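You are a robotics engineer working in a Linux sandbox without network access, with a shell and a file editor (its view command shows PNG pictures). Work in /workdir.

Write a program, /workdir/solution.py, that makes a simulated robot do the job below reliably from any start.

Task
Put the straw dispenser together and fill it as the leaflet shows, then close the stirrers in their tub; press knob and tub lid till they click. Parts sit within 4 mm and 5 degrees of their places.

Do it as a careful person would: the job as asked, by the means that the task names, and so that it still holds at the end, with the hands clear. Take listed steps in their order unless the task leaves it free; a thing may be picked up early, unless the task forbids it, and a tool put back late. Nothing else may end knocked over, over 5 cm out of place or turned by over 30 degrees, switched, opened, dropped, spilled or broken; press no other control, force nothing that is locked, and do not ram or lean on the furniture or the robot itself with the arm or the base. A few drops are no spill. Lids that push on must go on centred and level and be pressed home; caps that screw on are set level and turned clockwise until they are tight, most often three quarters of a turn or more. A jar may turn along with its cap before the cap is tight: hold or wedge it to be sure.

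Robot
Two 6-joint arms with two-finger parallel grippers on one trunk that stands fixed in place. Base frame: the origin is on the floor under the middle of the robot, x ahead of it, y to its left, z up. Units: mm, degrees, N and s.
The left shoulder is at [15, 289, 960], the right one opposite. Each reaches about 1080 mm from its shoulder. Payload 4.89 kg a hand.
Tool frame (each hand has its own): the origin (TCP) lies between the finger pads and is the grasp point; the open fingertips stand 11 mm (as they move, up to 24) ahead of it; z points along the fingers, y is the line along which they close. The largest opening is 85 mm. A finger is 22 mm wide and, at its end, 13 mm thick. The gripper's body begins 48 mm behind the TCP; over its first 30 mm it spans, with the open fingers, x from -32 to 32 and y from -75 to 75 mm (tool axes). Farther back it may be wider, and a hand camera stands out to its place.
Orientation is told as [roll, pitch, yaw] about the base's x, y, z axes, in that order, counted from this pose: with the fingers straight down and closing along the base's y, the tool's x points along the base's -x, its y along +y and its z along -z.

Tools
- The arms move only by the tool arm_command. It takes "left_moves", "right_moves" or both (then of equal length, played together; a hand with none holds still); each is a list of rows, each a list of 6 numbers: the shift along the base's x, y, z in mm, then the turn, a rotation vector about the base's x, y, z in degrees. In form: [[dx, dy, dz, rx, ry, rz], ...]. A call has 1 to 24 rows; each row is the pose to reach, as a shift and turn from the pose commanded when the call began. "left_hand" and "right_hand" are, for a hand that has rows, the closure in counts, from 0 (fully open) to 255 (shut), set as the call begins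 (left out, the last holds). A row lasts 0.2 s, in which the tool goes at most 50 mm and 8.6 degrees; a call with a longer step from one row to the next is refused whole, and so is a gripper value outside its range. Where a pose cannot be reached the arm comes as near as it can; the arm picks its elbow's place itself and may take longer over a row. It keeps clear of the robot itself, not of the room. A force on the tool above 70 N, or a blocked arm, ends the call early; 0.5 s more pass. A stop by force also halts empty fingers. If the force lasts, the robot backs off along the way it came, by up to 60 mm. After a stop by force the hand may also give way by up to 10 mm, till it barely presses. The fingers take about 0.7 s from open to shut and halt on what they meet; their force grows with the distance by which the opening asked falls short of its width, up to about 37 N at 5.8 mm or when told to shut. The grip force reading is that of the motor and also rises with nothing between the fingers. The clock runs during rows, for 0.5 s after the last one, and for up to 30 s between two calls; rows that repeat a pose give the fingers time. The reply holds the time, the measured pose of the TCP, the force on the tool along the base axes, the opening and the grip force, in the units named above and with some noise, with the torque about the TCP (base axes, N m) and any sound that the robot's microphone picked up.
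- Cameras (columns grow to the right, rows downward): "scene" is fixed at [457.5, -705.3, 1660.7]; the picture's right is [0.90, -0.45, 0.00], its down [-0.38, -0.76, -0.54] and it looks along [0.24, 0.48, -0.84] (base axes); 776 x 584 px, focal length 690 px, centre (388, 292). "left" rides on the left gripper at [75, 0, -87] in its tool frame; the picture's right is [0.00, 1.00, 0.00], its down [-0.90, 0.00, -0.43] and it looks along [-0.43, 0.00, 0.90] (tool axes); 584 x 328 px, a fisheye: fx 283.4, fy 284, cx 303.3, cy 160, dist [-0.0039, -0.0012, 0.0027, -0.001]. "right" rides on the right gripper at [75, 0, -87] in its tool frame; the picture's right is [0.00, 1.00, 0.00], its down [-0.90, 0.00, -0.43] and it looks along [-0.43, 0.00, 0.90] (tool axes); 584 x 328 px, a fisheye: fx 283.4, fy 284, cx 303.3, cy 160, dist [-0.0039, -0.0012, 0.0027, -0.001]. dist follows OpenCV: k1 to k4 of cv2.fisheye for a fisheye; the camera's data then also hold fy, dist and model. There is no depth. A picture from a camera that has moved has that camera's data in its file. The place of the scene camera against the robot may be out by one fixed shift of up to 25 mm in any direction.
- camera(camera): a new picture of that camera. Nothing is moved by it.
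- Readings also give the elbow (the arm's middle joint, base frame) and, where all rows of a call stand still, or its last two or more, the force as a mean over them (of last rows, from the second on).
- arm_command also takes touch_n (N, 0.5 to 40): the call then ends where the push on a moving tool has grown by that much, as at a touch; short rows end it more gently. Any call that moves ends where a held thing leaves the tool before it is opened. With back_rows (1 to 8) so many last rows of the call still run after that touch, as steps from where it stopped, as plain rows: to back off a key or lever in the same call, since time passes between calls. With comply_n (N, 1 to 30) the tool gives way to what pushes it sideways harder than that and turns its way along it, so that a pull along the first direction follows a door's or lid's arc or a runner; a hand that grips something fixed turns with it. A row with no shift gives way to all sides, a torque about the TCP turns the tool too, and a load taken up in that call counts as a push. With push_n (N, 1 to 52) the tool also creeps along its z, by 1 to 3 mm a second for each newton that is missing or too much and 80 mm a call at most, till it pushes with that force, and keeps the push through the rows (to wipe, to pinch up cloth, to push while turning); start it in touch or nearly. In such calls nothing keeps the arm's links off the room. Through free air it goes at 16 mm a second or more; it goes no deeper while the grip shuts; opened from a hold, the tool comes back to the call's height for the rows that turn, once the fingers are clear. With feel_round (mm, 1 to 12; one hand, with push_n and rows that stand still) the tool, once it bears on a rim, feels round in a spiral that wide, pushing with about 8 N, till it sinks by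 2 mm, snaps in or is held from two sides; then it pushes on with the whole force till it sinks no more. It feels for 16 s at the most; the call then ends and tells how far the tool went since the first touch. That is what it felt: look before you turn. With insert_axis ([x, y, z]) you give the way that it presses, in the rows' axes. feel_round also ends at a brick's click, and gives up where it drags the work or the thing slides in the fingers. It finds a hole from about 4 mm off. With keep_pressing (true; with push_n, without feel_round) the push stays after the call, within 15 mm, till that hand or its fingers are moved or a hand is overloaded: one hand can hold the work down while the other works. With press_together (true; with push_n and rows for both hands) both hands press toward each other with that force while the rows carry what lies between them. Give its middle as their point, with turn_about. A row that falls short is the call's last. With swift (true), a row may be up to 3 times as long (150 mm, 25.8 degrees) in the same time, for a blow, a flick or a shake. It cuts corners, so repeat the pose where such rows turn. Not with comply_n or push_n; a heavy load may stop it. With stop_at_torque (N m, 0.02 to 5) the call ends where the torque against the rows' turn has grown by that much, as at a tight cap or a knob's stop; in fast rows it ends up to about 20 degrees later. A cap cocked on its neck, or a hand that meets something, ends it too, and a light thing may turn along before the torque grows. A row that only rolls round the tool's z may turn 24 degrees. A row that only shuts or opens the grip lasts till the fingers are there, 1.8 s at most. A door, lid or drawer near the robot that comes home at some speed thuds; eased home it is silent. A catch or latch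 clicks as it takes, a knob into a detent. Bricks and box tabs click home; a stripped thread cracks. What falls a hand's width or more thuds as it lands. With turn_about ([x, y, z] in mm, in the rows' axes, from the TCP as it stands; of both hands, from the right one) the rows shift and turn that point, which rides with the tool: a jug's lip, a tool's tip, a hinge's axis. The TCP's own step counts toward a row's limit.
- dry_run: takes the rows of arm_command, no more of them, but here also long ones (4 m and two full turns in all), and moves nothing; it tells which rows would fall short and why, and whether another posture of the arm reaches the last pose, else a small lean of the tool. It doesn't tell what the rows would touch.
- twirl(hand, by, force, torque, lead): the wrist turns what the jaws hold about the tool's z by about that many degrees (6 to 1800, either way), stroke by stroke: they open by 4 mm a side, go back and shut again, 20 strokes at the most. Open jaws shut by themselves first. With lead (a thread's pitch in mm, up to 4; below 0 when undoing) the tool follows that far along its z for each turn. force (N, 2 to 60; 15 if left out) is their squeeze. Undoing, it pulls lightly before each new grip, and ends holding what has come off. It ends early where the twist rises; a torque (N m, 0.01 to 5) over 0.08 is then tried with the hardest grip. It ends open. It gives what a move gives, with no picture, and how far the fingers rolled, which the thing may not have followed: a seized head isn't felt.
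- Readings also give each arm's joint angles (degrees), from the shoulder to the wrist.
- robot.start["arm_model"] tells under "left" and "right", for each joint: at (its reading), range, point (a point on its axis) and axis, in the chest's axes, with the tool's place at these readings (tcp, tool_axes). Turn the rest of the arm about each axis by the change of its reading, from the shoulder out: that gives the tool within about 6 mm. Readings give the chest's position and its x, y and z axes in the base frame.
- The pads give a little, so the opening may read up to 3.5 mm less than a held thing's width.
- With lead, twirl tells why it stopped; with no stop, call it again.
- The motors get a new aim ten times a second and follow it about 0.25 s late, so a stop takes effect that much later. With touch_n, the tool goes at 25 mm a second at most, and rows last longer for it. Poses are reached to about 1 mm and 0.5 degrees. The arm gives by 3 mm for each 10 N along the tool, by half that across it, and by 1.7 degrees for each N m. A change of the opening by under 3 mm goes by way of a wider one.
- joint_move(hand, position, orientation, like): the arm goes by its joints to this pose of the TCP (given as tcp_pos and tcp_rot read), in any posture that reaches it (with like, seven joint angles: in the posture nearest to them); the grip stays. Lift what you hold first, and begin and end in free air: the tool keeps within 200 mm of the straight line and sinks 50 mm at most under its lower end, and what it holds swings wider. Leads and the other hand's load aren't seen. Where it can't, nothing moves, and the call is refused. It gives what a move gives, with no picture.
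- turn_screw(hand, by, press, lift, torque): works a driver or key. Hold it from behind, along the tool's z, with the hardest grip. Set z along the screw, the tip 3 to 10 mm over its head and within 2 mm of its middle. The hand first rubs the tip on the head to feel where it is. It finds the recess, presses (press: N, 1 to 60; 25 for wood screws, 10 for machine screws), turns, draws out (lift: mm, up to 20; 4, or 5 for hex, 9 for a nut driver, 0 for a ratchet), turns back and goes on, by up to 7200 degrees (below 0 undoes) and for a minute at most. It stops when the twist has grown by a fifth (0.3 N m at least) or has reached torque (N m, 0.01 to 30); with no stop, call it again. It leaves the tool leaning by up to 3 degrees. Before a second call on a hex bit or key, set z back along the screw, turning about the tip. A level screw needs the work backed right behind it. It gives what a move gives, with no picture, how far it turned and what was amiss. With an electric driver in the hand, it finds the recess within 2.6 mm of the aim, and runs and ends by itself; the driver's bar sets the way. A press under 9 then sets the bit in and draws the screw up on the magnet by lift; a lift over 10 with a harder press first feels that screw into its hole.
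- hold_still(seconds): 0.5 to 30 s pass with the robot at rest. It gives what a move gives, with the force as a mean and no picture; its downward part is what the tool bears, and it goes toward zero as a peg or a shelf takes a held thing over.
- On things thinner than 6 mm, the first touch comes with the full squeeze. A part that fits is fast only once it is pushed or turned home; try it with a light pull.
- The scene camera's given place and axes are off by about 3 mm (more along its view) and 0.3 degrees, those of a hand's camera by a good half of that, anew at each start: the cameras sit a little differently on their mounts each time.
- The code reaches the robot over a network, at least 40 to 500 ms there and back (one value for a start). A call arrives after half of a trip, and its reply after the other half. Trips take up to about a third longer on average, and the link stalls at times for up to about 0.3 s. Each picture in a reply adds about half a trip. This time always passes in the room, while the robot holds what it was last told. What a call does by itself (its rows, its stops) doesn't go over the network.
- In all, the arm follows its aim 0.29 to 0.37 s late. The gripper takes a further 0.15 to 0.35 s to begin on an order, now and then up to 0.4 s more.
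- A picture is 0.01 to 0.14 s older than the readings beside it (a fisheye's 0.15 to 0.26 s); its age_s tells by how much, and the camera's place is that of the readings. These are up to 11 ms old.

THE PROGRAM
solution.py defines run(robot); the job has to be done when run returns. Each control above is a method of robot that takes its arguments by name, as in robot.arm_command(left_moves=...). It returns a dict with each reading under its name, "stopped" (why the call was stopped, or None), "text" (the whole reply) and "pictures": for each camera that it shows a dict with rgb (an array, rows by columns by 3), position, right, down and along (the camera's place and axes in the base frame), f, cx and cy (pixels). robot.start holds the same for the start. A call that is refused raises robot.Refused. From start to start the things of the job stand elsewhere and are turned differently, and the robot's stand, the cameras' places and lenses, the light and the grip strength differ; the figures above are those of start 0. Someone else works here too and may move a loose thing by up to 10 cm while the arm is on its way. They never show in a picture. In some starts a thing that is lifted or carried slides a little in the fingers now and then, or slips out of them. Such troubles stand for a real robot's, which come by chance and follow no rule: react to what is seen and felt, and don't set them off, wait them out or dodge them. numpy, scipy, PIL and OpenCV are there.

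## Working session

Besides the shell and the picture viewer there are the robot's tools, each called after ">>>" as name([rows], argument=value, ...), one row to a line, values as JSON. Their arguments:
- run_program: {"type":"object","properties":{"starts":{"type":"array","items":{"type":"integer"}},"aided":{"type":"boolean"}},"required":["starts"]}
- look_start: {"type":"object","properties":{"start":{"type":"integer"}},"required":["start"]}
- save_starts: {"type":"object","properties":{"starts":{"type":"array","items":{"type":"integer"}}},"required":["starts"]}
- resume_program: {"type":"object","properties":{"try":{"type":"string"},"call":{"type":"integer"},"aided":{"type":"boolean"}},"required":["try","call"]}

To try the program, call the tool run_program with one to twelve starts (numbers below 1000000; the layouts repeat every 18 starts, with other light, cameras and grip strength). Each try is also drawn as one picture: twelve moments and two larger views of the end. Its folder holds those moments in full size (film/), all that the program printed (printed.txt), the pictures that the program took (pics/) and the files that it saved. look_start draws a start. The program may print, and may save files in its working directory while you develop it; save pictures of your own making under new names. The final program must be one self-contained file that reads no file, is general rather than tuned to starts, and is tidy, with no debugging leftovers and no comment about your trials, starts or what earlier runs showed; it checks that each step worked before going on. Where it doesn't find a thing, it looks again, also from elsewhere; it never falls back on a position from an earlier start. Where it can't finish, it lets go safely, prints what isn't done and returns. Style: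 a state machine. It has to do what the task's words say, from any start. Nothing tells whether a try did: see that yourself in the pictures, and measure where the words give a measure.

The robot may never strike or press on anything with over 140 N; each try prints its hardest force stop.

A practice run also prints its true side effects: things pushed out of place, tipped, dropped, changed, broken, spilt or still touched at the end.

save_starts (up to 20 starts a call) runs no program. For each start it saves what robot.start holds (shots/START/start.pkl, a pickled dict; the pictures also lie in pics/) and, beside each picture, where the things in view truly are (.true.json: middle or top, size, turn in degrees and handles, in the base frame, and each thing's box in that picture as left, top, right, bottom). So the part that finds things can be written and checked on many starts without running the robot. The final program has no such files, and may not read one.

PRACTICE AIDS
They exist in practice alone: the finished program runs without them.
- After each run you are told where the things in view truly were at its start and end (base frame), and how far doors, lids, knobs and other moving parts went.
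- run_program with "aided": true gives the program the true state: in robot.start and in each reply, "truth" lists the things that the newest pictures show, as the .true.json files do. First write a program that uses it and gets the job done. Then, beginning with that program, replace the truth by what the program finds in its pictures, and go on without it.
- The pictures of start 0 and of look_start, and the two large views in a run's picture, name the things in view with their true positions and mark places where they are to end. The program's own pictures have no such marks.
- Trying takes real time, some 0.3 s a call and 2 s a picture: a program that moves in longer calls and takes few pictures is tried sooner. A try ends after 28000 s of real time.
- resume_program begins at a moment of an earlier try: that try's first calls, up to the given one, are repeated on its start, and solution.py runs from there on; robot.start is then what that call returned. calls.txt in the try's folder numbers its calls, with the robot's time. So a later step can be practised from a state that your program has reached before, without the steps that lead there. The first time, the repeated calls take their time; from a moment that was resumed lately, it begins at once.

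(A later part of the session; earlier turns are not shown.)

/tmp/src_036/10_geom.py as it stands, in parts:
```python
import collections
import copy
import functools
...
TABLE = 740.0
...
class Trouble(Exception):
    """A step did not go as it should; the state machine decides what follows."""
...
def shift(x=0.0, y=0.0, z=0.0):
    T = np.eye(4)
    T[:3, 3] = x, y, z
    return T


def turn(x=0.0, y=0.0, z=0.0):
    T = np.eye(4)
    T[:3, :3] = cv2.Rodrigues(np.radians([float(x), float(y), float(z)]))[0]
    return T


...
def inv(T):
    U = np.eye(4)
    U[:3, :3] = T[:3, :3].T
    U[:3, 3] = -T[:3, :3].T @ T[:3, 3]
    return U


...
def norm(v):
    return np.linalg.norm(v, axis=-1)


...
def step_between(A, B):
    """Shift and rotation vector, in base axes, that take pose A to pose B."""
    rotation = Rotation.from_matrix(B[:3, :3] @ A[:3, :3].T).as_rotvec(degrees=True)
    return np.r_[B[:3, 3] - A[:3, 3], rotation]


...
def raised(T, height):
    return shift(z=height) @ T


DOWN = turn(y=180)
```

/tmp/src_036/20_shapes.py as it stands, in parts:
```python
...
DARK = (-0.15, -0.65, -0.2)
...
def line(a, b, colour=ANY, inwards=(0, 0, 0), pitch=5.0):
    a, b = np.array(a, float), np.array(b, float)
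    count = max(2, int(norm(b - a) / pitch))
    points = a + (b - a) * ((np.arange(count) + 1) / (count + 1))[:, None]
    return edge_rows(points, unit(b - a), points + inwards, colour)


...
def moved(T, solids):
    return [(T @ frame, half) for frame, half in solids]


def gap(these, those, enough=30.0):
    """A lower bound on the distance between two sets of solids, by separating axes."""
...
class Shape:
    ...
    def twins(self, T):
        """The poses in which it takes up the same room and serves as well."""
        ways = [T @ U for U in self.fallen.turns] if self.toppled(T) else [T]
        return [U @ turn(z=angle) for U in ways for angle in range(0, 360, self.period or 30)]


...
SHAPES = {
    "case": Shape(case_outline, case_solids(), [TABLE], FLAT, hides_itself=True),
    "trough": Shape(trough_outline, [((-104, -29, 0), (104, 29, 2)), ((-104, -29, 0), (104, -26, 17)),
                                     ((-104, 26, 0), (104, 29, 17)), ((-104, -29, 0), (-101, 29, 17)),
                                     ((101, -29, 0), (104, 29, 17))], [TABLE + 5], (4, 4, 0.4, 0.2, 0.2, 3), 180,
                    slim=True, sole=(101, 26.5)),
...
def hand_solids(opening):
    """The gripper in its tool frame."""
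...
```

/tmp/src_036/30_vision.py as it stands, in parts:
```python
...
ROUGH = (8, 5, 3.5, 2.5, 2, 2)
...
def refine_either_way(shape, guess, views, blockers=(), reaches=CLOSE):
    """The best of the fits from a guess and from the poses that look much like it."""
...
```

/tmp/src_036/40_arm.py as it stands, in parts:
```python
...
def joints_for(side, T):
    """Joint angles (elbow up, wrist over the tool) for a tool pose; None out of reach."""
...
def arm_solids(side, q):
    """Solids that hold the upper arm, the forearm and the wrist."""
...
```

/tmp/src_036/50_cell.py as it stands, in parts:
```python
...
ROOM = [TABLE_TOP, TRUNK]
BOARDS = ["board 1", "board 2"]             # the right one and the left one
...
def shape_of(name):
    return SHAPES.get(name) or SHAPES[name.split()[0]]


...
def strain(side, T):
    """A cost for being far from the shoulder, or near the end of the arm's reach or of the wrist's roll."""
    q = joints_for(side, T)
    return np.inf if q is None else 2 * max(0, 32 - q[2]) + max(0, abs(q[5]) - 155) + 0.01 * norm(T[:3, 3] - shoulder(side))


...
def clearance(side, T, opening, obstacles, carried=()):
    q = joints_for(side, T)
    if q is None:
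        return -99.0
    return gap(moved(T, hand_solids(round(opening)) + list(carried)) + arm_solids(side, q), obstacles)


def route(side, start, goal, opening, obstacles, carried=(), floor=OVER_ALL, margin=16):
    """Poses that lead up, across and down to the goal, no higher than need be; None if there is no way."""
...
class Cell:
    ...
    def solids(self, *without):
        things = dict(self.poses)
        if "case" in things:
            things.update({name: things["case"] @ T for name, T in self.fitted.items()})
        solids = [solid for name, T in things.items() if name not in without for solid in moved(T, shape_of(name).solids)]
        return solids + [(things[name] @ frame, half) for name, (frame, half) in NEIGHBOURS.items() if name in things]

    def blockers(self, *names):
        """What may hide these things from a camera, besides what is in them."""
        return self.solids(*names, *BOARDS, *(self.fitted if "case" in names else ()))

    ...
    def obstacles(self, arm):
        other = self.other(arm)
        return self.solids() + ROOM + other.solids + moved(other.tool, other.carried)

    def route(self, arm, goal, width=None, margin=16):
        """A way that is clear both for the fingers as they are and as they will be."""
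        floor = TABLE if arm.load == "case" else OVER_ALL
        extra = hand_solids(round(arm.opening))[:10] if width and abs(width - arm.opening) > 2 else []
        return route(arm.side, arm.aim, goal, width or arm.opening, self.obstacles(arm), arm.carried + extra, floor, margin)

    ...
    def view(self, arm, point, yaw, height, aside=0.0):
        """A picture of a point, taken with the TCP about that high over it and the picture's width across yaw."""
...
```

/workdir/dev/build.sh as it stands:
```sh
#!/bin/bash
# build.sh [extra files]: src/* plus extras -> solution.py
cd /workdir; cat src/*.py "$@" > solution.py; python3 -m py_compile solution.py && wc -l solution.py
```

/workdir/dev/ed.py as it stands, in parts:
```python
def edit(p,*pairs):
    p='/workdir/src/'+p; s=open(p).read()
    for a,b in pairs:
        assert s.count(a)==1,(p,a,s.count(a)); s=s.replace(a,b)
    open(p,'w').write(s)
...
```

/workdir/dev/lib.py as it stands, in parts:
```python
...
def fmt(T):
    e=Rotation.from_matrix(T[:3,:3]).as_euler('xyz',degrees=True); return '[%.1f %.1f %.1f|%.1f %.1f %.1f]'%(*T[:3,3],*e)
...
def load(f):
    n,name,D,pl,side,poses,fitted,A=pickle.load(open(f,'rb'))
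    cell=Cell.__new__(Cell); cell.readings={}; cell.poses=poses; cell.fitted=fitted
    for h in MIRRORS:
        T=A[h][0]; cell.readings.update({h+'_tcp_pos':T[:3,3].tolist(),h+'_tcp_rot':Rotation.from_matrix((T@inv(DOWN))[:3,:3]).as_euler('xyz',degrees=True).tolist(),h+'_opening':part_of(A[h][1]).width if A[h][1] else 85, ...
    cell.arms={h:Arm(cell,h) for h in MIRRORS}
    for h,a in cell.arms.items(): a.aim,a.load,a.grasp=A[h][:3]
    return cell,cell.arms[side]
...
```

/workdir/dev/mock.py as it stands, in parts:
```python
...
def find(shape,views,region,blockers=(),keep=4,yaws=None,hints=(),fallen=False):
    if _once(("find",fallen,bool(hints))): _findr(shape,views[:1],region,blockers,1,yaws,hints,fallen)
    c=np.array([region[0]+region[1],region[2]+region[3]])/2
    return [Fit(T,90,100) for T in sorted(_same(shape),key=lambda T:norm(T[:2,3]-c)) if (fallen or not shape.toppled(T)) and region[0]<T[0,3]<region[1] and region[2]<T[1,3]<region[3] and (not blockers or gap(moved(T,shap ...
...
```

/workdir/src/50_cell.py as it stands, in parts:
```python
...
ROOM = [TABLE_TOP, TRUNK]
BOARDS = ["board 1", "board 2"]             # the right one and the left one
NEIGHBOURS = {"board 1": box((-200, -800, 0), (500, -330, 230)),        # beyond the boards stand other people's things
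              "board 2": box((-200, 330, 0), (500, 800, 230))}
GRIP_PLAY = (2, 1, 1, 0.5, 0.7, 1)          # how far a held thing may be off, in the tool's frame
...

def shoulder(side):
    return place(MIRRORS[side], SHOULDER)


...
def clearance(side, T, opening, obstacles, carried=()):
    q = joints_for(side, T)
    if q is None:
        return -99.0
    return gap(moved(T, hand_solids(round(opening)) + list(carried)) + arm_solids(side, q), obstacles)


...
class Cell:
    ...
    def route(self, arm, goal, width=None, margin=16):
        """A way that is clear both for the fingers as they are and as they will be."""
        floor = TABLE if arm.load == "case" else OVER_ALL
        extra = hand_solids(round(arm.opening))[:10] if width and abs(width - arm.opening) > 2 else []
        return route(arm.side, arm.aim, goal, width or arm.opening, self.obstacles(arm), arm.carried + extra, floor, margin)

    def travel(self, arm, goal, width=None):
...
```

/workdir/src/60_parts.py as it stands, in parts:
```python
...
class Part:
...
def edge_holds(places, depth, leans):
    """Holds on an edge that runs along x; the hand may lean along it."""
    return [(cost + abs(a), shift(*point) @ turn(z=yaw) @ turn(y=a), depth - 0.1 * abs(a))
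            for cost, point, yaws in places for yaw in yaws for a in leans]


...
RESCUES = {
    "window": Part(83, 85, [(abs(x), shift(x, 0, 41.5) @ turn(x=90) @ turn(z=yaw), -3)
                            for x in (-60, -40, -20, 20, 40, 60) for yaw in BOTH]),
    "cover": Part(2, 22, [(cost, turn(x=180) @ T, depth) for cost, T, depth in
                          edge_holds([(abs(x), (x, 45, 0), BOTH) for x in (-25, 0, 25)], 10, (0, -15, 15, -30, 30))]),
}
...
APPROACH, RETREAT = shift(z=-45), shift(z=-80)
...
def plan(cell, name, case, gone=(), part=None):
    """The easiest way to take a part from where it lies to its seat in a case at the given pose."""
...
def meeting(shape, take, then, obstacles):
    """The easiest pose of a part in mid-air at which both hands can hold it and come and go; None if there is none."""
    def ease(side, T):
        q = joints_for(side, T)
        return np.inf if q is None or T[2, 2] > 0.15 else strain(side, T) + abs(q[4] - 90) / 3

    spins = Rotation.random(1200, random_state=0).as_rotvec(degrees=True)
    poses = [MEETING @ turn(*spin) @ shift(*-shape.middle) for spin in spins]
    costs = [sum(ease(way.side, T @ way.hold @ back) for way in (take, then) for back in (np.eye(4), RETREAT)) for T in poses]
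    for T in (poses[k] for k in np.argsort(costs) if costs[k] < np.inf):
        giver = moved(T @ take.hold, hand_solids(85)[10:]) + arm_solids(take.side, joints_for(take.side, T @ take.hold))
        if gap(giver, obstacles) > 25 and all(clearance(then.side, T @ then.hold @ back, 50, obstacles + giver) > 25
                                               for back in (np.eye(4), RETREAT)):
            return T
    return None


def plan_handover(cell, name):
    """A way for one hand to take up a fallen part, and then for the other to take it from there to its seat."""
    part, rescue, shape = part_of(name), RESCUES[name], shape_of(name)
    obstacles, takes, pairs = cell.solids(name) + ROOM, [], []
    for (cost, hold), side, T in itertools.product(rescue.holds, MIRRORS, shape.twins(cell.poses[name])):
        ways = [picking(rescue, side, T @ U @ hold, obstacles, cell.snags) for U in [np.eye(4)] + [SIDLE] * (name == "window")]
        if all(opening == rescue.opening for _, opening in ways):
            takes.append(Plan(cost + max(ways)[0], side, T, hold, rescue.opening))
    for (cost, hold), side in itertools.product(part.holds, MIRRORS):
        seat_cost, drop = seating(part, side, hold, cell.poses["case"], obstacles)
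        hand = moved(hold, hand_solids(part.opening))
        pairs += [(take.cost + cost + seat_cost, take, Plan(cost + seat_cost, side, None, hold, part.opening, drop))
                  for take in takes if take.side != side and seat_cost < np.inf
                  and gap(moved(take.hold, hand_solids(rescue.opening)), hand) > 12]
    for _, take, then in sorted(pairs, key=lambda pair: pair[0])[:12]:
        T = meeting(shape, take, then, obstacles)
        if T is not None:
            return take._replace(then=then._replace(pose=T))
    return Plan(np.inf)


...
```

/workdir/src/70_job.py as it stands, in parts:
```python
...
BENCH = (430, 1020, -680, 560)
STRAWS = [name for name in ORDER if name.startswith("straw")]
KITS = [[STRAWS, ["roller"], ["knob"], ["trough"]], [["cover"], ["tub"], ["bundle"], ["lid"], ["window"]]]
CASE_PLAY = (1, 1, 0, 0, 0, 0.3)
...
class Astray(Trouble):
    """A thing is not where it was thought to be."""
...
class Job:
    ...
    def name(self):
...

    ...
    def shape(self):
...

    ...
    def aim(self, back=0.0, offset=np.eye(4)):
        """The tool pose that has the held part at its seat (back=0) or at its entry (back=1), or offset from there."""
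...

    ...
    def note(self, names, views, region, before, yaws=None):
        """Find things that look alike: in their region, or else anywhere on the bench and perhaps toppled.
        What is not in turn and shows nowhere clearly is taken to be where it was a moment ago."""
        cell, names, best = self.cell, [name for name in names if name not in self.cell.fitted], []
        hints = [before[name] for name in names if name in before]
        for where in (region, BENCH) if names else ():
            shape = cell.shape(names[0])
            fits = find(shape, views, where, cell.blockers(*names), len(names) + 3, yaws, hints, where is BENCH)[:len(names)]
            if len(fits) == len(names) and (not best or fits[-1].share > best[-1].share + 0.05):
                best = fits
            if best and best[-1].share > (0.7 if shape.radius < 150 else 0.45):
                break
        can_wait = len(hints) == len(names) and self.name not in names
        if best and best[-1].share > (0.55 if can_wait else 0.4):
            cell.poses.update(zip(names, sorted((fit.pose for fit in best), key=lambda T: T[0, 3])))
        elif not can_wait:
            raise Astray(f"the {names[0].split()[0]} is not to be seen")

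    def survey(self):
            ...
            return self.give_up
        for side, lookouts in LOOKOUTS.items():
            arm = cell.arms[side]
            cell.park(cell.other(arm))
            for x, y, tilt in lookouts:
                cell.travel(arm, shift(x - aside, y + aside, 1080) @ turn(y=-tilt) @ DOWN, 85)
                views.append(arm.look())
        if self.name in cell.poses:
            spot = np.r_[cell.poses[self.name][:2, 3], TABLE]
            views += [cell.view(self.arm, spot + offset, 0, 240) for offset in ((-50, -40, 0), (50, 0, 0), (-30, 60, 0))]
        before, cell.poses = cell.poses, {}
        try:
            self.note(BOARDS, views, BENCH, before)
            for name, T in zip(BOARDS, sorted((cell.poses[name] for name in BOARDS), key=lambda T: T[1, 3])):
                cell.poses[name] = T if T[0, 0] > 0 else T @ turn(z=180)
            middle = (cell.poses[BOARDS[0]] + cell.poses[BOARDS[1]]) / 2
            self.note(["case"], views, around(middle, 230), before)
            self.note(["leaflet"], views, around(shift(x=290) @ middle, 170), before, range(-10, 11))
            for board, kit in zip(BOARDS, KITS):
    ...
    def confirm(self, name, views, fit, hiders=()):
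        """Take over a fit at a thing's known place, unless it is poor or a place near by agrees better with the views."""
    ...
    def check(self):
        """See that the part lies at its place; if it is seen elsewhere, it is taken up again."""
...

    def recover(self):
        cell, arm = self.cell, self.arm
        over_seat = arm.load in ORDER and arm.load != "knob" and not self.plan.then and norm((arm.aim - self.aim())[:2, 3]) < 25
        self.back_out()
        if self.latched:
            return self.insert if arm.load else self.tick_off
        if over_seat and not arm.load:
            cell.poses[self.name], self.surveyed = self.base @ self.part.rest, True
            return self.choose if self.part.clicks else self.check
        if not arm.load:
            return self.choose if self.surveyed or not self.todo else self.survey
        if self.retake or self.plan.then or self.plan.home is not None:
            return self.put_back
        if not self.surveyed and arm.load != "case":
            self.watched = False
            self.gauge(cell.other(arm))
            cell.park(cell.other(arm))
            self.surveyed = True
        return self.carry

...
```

```bash
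cd /workdir; awk 'length>120 {print substr(FILENAME,5,2)":"FNR": "$0}' src/*.py
```

```text
20:116:             edges += [line(side * half * out + 2 * Z - run, side * half * out + 2 * Z + run, DARK, Z + side * out, pitch)
20:223:     return [((radius - 3, -0.4 * radius, low), (radius, 0.4 * radius, high), turn(z=angle)) for angle in range(0, 360, 45)]
20:333:                    fallen=Fallen([(turn(x=137), TABLE + 45), (turn(x=180), TABLE + 50)], (4, 4, 4, 5, 3, 3), hollow_outline)),
30:57:         return self.centre + self.focal * local[..., :2] * (angle * np.polyval(self.dist, angle ** 2) / radius)[..., None]
30:151:         errors = [step_between(np.eye(4), inv(guess @ pivot) @ T @ pivot)] + [a.mount - b for a, b in zip(lenses, mounts)]
30:301:     postures = [(np.eye(4), level) for level in shape.levels] + (shape.fallen.postures if fallen and shape.fallen else [])
50:27:     return np.inf if q is None else 2 * max(0, 32 - q[2]) + max(0, abs(q[5]) - 155) + 0.01 * norm(T[:3, 3] - shoulder(side))
50:31:     """Joint angles for the pose drawn towards the shoulder, at least by the given way, until it is reached with ease."""
50:98:         solids = [solid for name, T in things.items() if name not in without for solid in moved(T, shape_of(name).solids)]
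50:108:         shape.planks = [moved(T, SHAPES[under].solids)[0] for under, T in self.poses.items() if under in BOARDS + ["case"]]
50:110:             shape.hiders = shape.hiders + [s for part, T in self.fitted.items() for s in moved(T, shape_of(part).solids)]
50:121:         return route(arm.side, arm.aim, goal, width or arm.opening, self.obstacles(arm), arm.carried + extra, floor, margin)
50:144:             T = shift(*point) @ turn(*tilt * outwards) @ turn(z=yaw + extra) @ shift(15 + aside, 0, height + higher) @ DOWN
50:161:             obstacles += moved(U, hand_solids(85) + holder.carried) + arm_solids(holder.side, joints_for(holder.side, U))
60:31:     return [(1.5 * abs(a), shift(z=height) @ turn(z=yaw) @ turn(y=a), depth) for yaw in range(0, 360, 30) for a in leans]
60:50:     "trough": Part(3, 24, edge_holds([(0.3 * abs(abs(x) - 30), (x, -27.5, 12), [180 * (x > 0)]) for x in (-60, -30, 30, 60)]
60:57:     "knob": Part(30, 44, [(a ** 2 / 16 + yaw / 20 + 2 * abs(cant), shift(x) @ turn(x=cant) @ turn(y=a) @ turn(z=yaw), depth)
60:84: SIDLE = shift(z=89) @ turn(x=-9) @ shift(z=-84)        # from a hold across the window to where one finger is beside its bar
60:86: ORDER = ["trough", "roller", "knob", "window", "straw 1", "straw 2", "straw 3", "straw 4", "cover", "tub", "bundle", "lid"]
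60:149:     """The easiest way to lay a stray part back where it was first seen, from where it can be taken with another hold."""
60:166:     costs = [sum(ease(way.side, T @ way.hold @ back) for way in (take, then) for back in (np.eye(4), RETREAT)) for T in poses]
60:180:         ways = [picking(rescue, side, T @ U @ hold, obstacles, cell.snags) for U in [np.eye(4)] + [SIDLE] * (name == "window")]
70:112:             fits = find(shape, views, where, cell.blockers(*names), len(names) + 3, yaws, hints, where is BENCH)[:len(names)]
70:137:             views += [cell.view(self.arm, spot + offset, 0, 240) for offset in ((-50, -40, 0), (50, 0, 0), (-30, 60, 0))]
70:155:         """Take over a fit at a thing's known place, unless it is poor or a place near by agrees better with the views."""
70:217:         self.confirm(self.name, self.views, refine_either_way(self.shape, T, self.views, cell.blockers(self.name), ROUGH))
70:396:         raise Trouble("it does not lie at its place") if fit.share > 0.45 else Astray("it is not to be seen at its place")
70:419:         over_seat = arm.load in ORDER and arm.load != "knob" and not self.plan.then and norm((arm.aim - self.aim())[:2, 3]) < 25
```

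```bash
cd /workdir; cp -r src /tmp/src_037; cat > /tmp/e.py <<'E'
exec(open('/workdir/dev/ed.py').read())
edit('10_geom.py',('import collections\n','''"""Put the straw dispenser together, fill it, and close the stirrers in their tub.

Things are found by fitting their outlines to the pictures of the hand cameras. The class Job, at the end, is the state
machine: survey, arrange, then for each part choose, locate, pick, carry, align, insert, release and check.
"""
import collections
'''))
edit('20_shapes.py',
('''            edges += [line(side * half * out + 2 * Z - run, side * half * out + 2 * Z + run, DARK, Z + side * out, pitch)
                      for side in (1, -1) if (half - side * eye @ out) / eye[2] > norm(eye) / 1000]
''','''            edges += [line(half * way + 2 * Z - run, half * way + 2 * Z + run, DARK, Z + way, pitch)
                      for way in (out, -out) if (half - eye @ way) / eye[2] > norm(eye) / 1000]
'''),
('''    return [((radius - 3, -0.4 * radius, low), (radius, 0.4 * radius, high), turn(z=angle)) for angle in range(0, 360, 45)]
''','''    stave = (radius - 3, -0.4 * radius, low), (radius, 0.4 * radius, high)
    return [(*stave, turn(z=angle)) for angle in range(0, 360, 45)]
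'''),
('''(4, 4, 4, 5, 3, 3), hollow_outline)),''','''(4, 4, 4, 5, 3, 3),
                                 hollow_outline)),'''))
edit('30_vision.py',
('''        return self.centre + self.focal * local[..., :2] * (angle * np.polyval(self.dist, angle ** 2) / radius)[..., None]
''','''        scale = angle * np.polyval(self.dist, angle ** 2) / radius
        return self.centre + self.focal * local[..., :2] * scale[..., None]
'''),
('''        errors = [step_between(np.eye(4), inv(guess @ pivot) @ T @ pivot)] + [a.mount - b for a, b in zip(lenses, mounts)]
''','''        errors = [step_between(np.eye(4), inv(guess @ pivot) @ T @ pivot)]
        errors += [lens.mount - mount for lens, mount in zip(lenses, mounts)]
'''),
('''    postures = [(np.eye(4), level) for level in shape.levels] + (shape.fallen.postures if fallen and shape.fallen else [])
''','''    postures = [(np.eye(4), level) for level in shape.levels]
    postures += shape.fallen.postures if fallen and shape.fallen else []
'''))
edit('50_cell.py',
('''    return np.inf if q is None else 2 * max(0, 32 - q[2]) + max(0, abs(q[5]) - 155) + 0.01 * norm(T[:3, 3] - shoulder(side))
''','''    if q is None:
        return np.inf
    return 2 * max(0, 32 - q[2]) + max(0, abs(q[5]) - 155) + 0.01 * norm(T[:3, 3] - shoulder(side))
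'''),
('''at least by the given way, until it is reached with ease.''','''at least by the given way, till it is in easy reach.'''),
('''        solids = [solid for name, T in things.items() if name not in without for solid in moved(T, shape_of(name).solids)]
''','''        solids = solids_at({name: T for name, T in things.items() if name not in without})
'''),
('''        shape.planks = [moved(T, SHAPES[under].solids)[0] for under, T in self.poses.items() if under in BOARDS + ["case"]]
''','''        shape.planks = [moved(T, SHAPES[under].solids)[0] for under, T in self.poses.items() if under in PLANKS]
'''),
('''BOARDS = ["board 1", "board 2"]             # the right one and the left one
''','''BOARDS = ["board 1", "board 2"]             # the right one and the left one
PLANKS = BOARDS + ["case"]                  # what a part may lie on, besides the table
'''),
('''shape.hiders + [s for part, T in self.fitted.items() for s in moved(T, shape_of(part).solids)]''','''shape.hiders + solids_at(self.fitted)'''),
('''def shoulder(side):
''','''def solids_at(poses):
    return [solid for name, T in poses.items() for solid in moved(T, shape_of(name).solids)]


def shoulder(side):
'''),
('''        extra = hand_solids(round(arm.opening))[:10] if width and abs(width - arm.opening) > 2 else []
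        return route(arm.side, arm.aim, goal, width or arm.opening, self.obstacles(arm), arm.carried + extra, floor, margin)
''','''        opening = width or arm.opening
        fingers = hand_solids(round(arm.opening))[:10] if abs(opening - arm.opening) > 2 else []
        return route(arm.side, arm.aim, goal, opening, self.obstacles(arm), arm.carried + fingers, floor, margin)
'''),
('''            T = shift(*point) @ turn(*tilt * outwards) @ turn(z=yaw + extra) @ shift(15 + aside, 0, height + higher) @ DOWN
''','''            sight = shift(*point) @ turn(*tilt * outwards) @ turn(z=yaw + extra)
            T = sight @ shift(15 + aside, 0, height + higher) @ DOWN
'''),
('''            obstacles += moved(U, hand_solids(85) + holder.carried) + arm_solids(holder.side, joints_for(holder.side, U))
''','''            q = joints_for(holder.side, U)
            obstacles += moved(U, hand_solids(85) + holder.carried) + ([] if q is None else arm_solids(holder.side, q))
'''))
edit('60_parts.py',
('''    return [(1.5 * abs(a), shift(z=height) @ turn(z=yaw) @ turn(y=a), depth) for yaw in range(0, 360, 30) for a in leans]
''','''    return [(1.5 * abs(a), shift(z=height) @ turn(z=yaw) @ turn(y=a), depth)
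            for yaw in range(0, 360, 30) for a in leans]
'''),
('''edge_holds([(0.3 * abs(abs(x) - 30), (x, -27.5, 12), [180 * (x > 0)]) for x in (-60, -30, 30, 60)]
''','''edge_holds([(0.3 * abs(abs(x) - 30), (x, -27.5, 12), [180 * (x > 0)])
                                      for x in (-60, -30, 30, 60)]
'''),
('''2 * abs(cant), shift(x) @ turn(x=cant)''','''2 * abs(cant),
                           shift(x) @ turn(x=cant)'''),
('''SIDLE = shift(z=89) @ turn(x=-9) @ shift(z=-84)        # from a hold across the window to where one finger is beside its bar
''','''# From a hold across the window to where one finger is beside its bar.
SIDLE = shift(z=89) @ turn(x=-9) @ shift(z=-84)
'''),
('''ORDER = ["trough", "roller", "knob", "window", "straw 1", "straw 2", "straw 3", "straw 4", "cover", "tub", "bundle", "lid"]
''','''STRAWS = ["straw 1", "straw 2", "straw 3", "straw 4"]
ORDER = ["trough", "roller", "knob", "window", *STRAWS, "cover", "tub", "bundle", "lid"]
'''),
('''back where it was first seen, from where it can be taken with another hold.''','''back where it was first seen, to take it from there with another hold.'''),
('''    costs = [sum(ease(way.side, T @ way.hold @ back) for way in (take, then) for back in (np.eye(4), RETREAT)) for T in poses]
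''','''    ends = np.eye(4), RETREAT
    costs = [sum(ease(way.side, T @ way.hold @ end) for way in (take, then) for end in ends) for T in poses]
'''),
('''        if gap(giver, obstacles) > 25 and all(clearance(then.side, T @ then.hold @ back, 50, obstacles + giver) > 25
                                               for back in (np.eye(4), RETREAT)):
''','''        room = [clearance(then.side, T @ then.hold @ end, 50, obstacles + giver) for end in ends]
        if min(gap(giver, obstacles), *room) > 25:
'''),
('''    obstacles, takes, pairs = cell.solids(name) + ROOM, [], []
''','''    obstacles, takes, pairs = cell.solids(name) + ROOM, [], []
    stages = [np.eye(4), SIDLE] if name == "window" else [np.eye(4)]
'''),
('''for U in [np.eye(4)] + [SIDLE] * (name == "window")]''','''for U in stages]'''))
edit('70_job.py',
('''STRAWS = [name for name in ORDER if name.startswith("straw")]
''',''),
('''            shape = cell.shape(names[0])
            fits = find(shape, views, where, cell.blockers(*names), len(names) + 3, yaws, hints, where is BENCH)[:len(names)]
            if len(fits) == len(names) and''','''            shape, count = cell.shape(names[0]), len(names)
            fits = find(shape, views, where, cell.blockers(*names), count + 3, yaws, hints, where is BENCH)[:count]
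            if len(fits) == count and'''),
('''            spot = np.r_[cell.poses[self.name][:2, 3], TABLE]
            views += [cell.view(self.arm, spot + offset, 0, 240) for offset in ((-50, -40, 0), (50, 0, 0), (-30, 60, 0))]
''','''            x, y = cell.poses[self.name][:2, 3]
            for spot in ((x - 50, y - 40, TABLE), (x + 50, y, TABLE), (x - 30, y + 60, TABLE)):
                views.append(cell.view(self.arm, np.array(spot), 0, 240))
'''),
('''unless it is poor or a place near by agrees better with the views.''','''unless it is poor or a place near by suits the views better.'''),
('''        self.confirm(self.name, self.views, refine_either_way(self.shape, T, self.views, cell.blockers(self.name), ROUGH))
''','''        fit = refine_either_way(self.shape, T, self.views, cell.blockers(self.name), ROUGH)
        self.confirm(self.name, self.views, fit)
'''),
('''        raise Trouble("it does not lie at its place") if fit.share > 0.45 else Astray("it is not to be seen at its place")
''','''        if fit.share > 0.45:
            raise Trouble("it does not lie at its place")
        raise Astray("it is not to be seen at its place")
'''),
('''        over_seat = arm.load in ORDER and arm.load != "knob" and not self.plan.then and norm((arm.aim - self.aim())[:2, 3]) < 25
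''','''        over_seat = self.over_seat()
'''),
('''    def recover(self):
''','''    def over_seat(self):
        """Whether the load would fall on to its seat if it left the fingers."""
        if self.arm.load in (None, "case", "knob") or self.plan.then:
            return False
        return norm((self.arm.aim - self.aim())[:2, 3]) < 25

    def recover(self):
'''))
E
python3 /tmp/e.py; awk 'length>120 {print substr(FILENAME,5,2)":"FNR": "length}' src/*.py; export OMP_NUM_THREADS=1; (python3 dev/mock.py 3 late:trough late:cover slip:window:over full 2>&1 | tail -5) & (python3 dev/mock.py 16 slip:cover:over catch:roller move:knob:150 2>&1 | tail -6); wait
```

```text
cover, choose: no hand can take it to its seat
cover, choose: no hand can take it to its seat
cover, choose: no hand can take it to its seat
cover, choose: no hand can take it to its seat
Not done: cover, tub, bundle, lid
start 16 cpu 88 == give_up cover n444 t717 cpu87 unwatched 0
trough, carry: the right arm was stopped: the held thing left the tool
window, carry: the left arm was stopped: the held thing left the tool
cover, carry: the left arm was stopped: the held thing left the tool
The dispenser is put together and filled, and the stirrer tub is closed.
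start 3 cpu 221 == finish end n346 t624 cpu208 unwatched 0
```

```bash
cd /workdir; grep "find cover" /tmp/mock16/trace.txt | tail -1; cat > dev/q.py <<'E'
exec(open('/workdir/dev/lib.py').read())
f=sorted(glob.glob('/tmp/mock16/state_*'),key=lambda f:int(f.split('_')[-1][:-4]))[-1]
cell,arm=load(f); cell.snags=[]; name='cover'
for k,T in cell.poses.items(): print(k,fmt(T))
rescue,shape=RESCUES[name],shape_of(name); ob=cell.solids(name)+ROOM
for (cost,hold),T in itertools.product(rescue.holds,shape.twins(cell.poses[name])):
    U=T@hold; print(cost,fmt(U@DOWN),[round(strain('left',V)) if strain('left',V)<1e9 else None for V in (U,U@APPROACH,raised(U,30))],round(clearance('left',U,22,ob)))
E
python3 dev/q.py | awk 'NR<12 || NR%3==0' | head -32
```

```text
    find cover [920.1 350.8 789.0|137.0 0.0 -111.2]0.87
board 1 [775.0 -345.0 740.0|0.0 0.0 0.0]
board 2 [759.0 287.0 740.0|0.0 0.0 0.0]
leaflet [961.0 -14.3 740.0|0.0 0.0 -1.0]
tub [658.0 414.0 748.0|0.0 0.0 -80.0]
bundle [664.0 286.0 748.0|0.0 0.0 -90.0]
lid [707.0 199.0 748.0|0.0 0.0 130.0]
case [647.7 -72.8 740.0|0.0 0.0 -90.0]
cover [920.1 350.8 789.0|137.0 0.0 -111.2]
0 [959.9 335.3 768.8|-43.0 0.0 -111.2] [None, None, None] -99
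0 [898.6 359.1 830.2|43.0 -0.0 68.8] [None, None, None] -99
0 [959.9 335.3 768.8|43.0 0.0 68.8] [None, None, None] -99
0 [898.6 359.1 830.2|-43.0 -0.0 -111.2] [None, None, None] -99
15 [959.0 331.3 769.5|-44.0 10.9 -121.6] [None, None, None] -99
15 [900.6 362.7 830.9|-44.0 -10.9 -100.9] [None, None, None] -99
25 [969.0 358.6 768.8|-43.0 0.0 -111.2] [None, None, None] -99
25 [889.5 335.8 830.2|-43.0 -0.0 -111.2] [None, None, None] -99
25 [950.9 312.0 768.8|43.0 0.0 68.8] [None, None, None] -99
30 [895.9 350.9 830.7|47.1 -21.4 47.3] [None, None, None] -99
30 [957.2 327.1 769.3|47.1 -21.4 47.3] [None, None, None] -99
30 [895.9 350.9 830.7|-47.1 21.4 -132.7] [None, None, None] -99
40 [968.1 354.6 769.5|-44.0 10.9 -121.6] [None, None, None] -99
40 [891.6 339.4 830.9|-44.0 -10.9 -100.9] [None, None, None] -99
40 [953.0 315.6 769.5|-44.0 -10.9 -100.9] [None, None, None] -99
40 [909.7 386.0 830.9|44.0 10.9 79.1] [None, None, None] -99
40 [953.0 315.6 769.5|44.0 10.9 79.1] [None, None, None] -99
55 [886.8 327.6 830.7|47.1 -21.4 47.3] [None, None, None] -99
55 [966.3 350.4 769.3|47.1 -21.4 47.3] [None, None, None] -99
55 [886.8 327.6 830.7|-47.1 21.4 -132.7] [None, None, None] -99
55 [948.2 303.8 769.3|-47.1 21.4 -132.7] [None, None, None] -99
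55 [911.2 390.4 830.7|-47.1 -21.4 -89.7] [None, None, None] -99
```

```bash
cd /workdir; dev/build.sh dev/trace.py
```

```text
1949 solution.py
```

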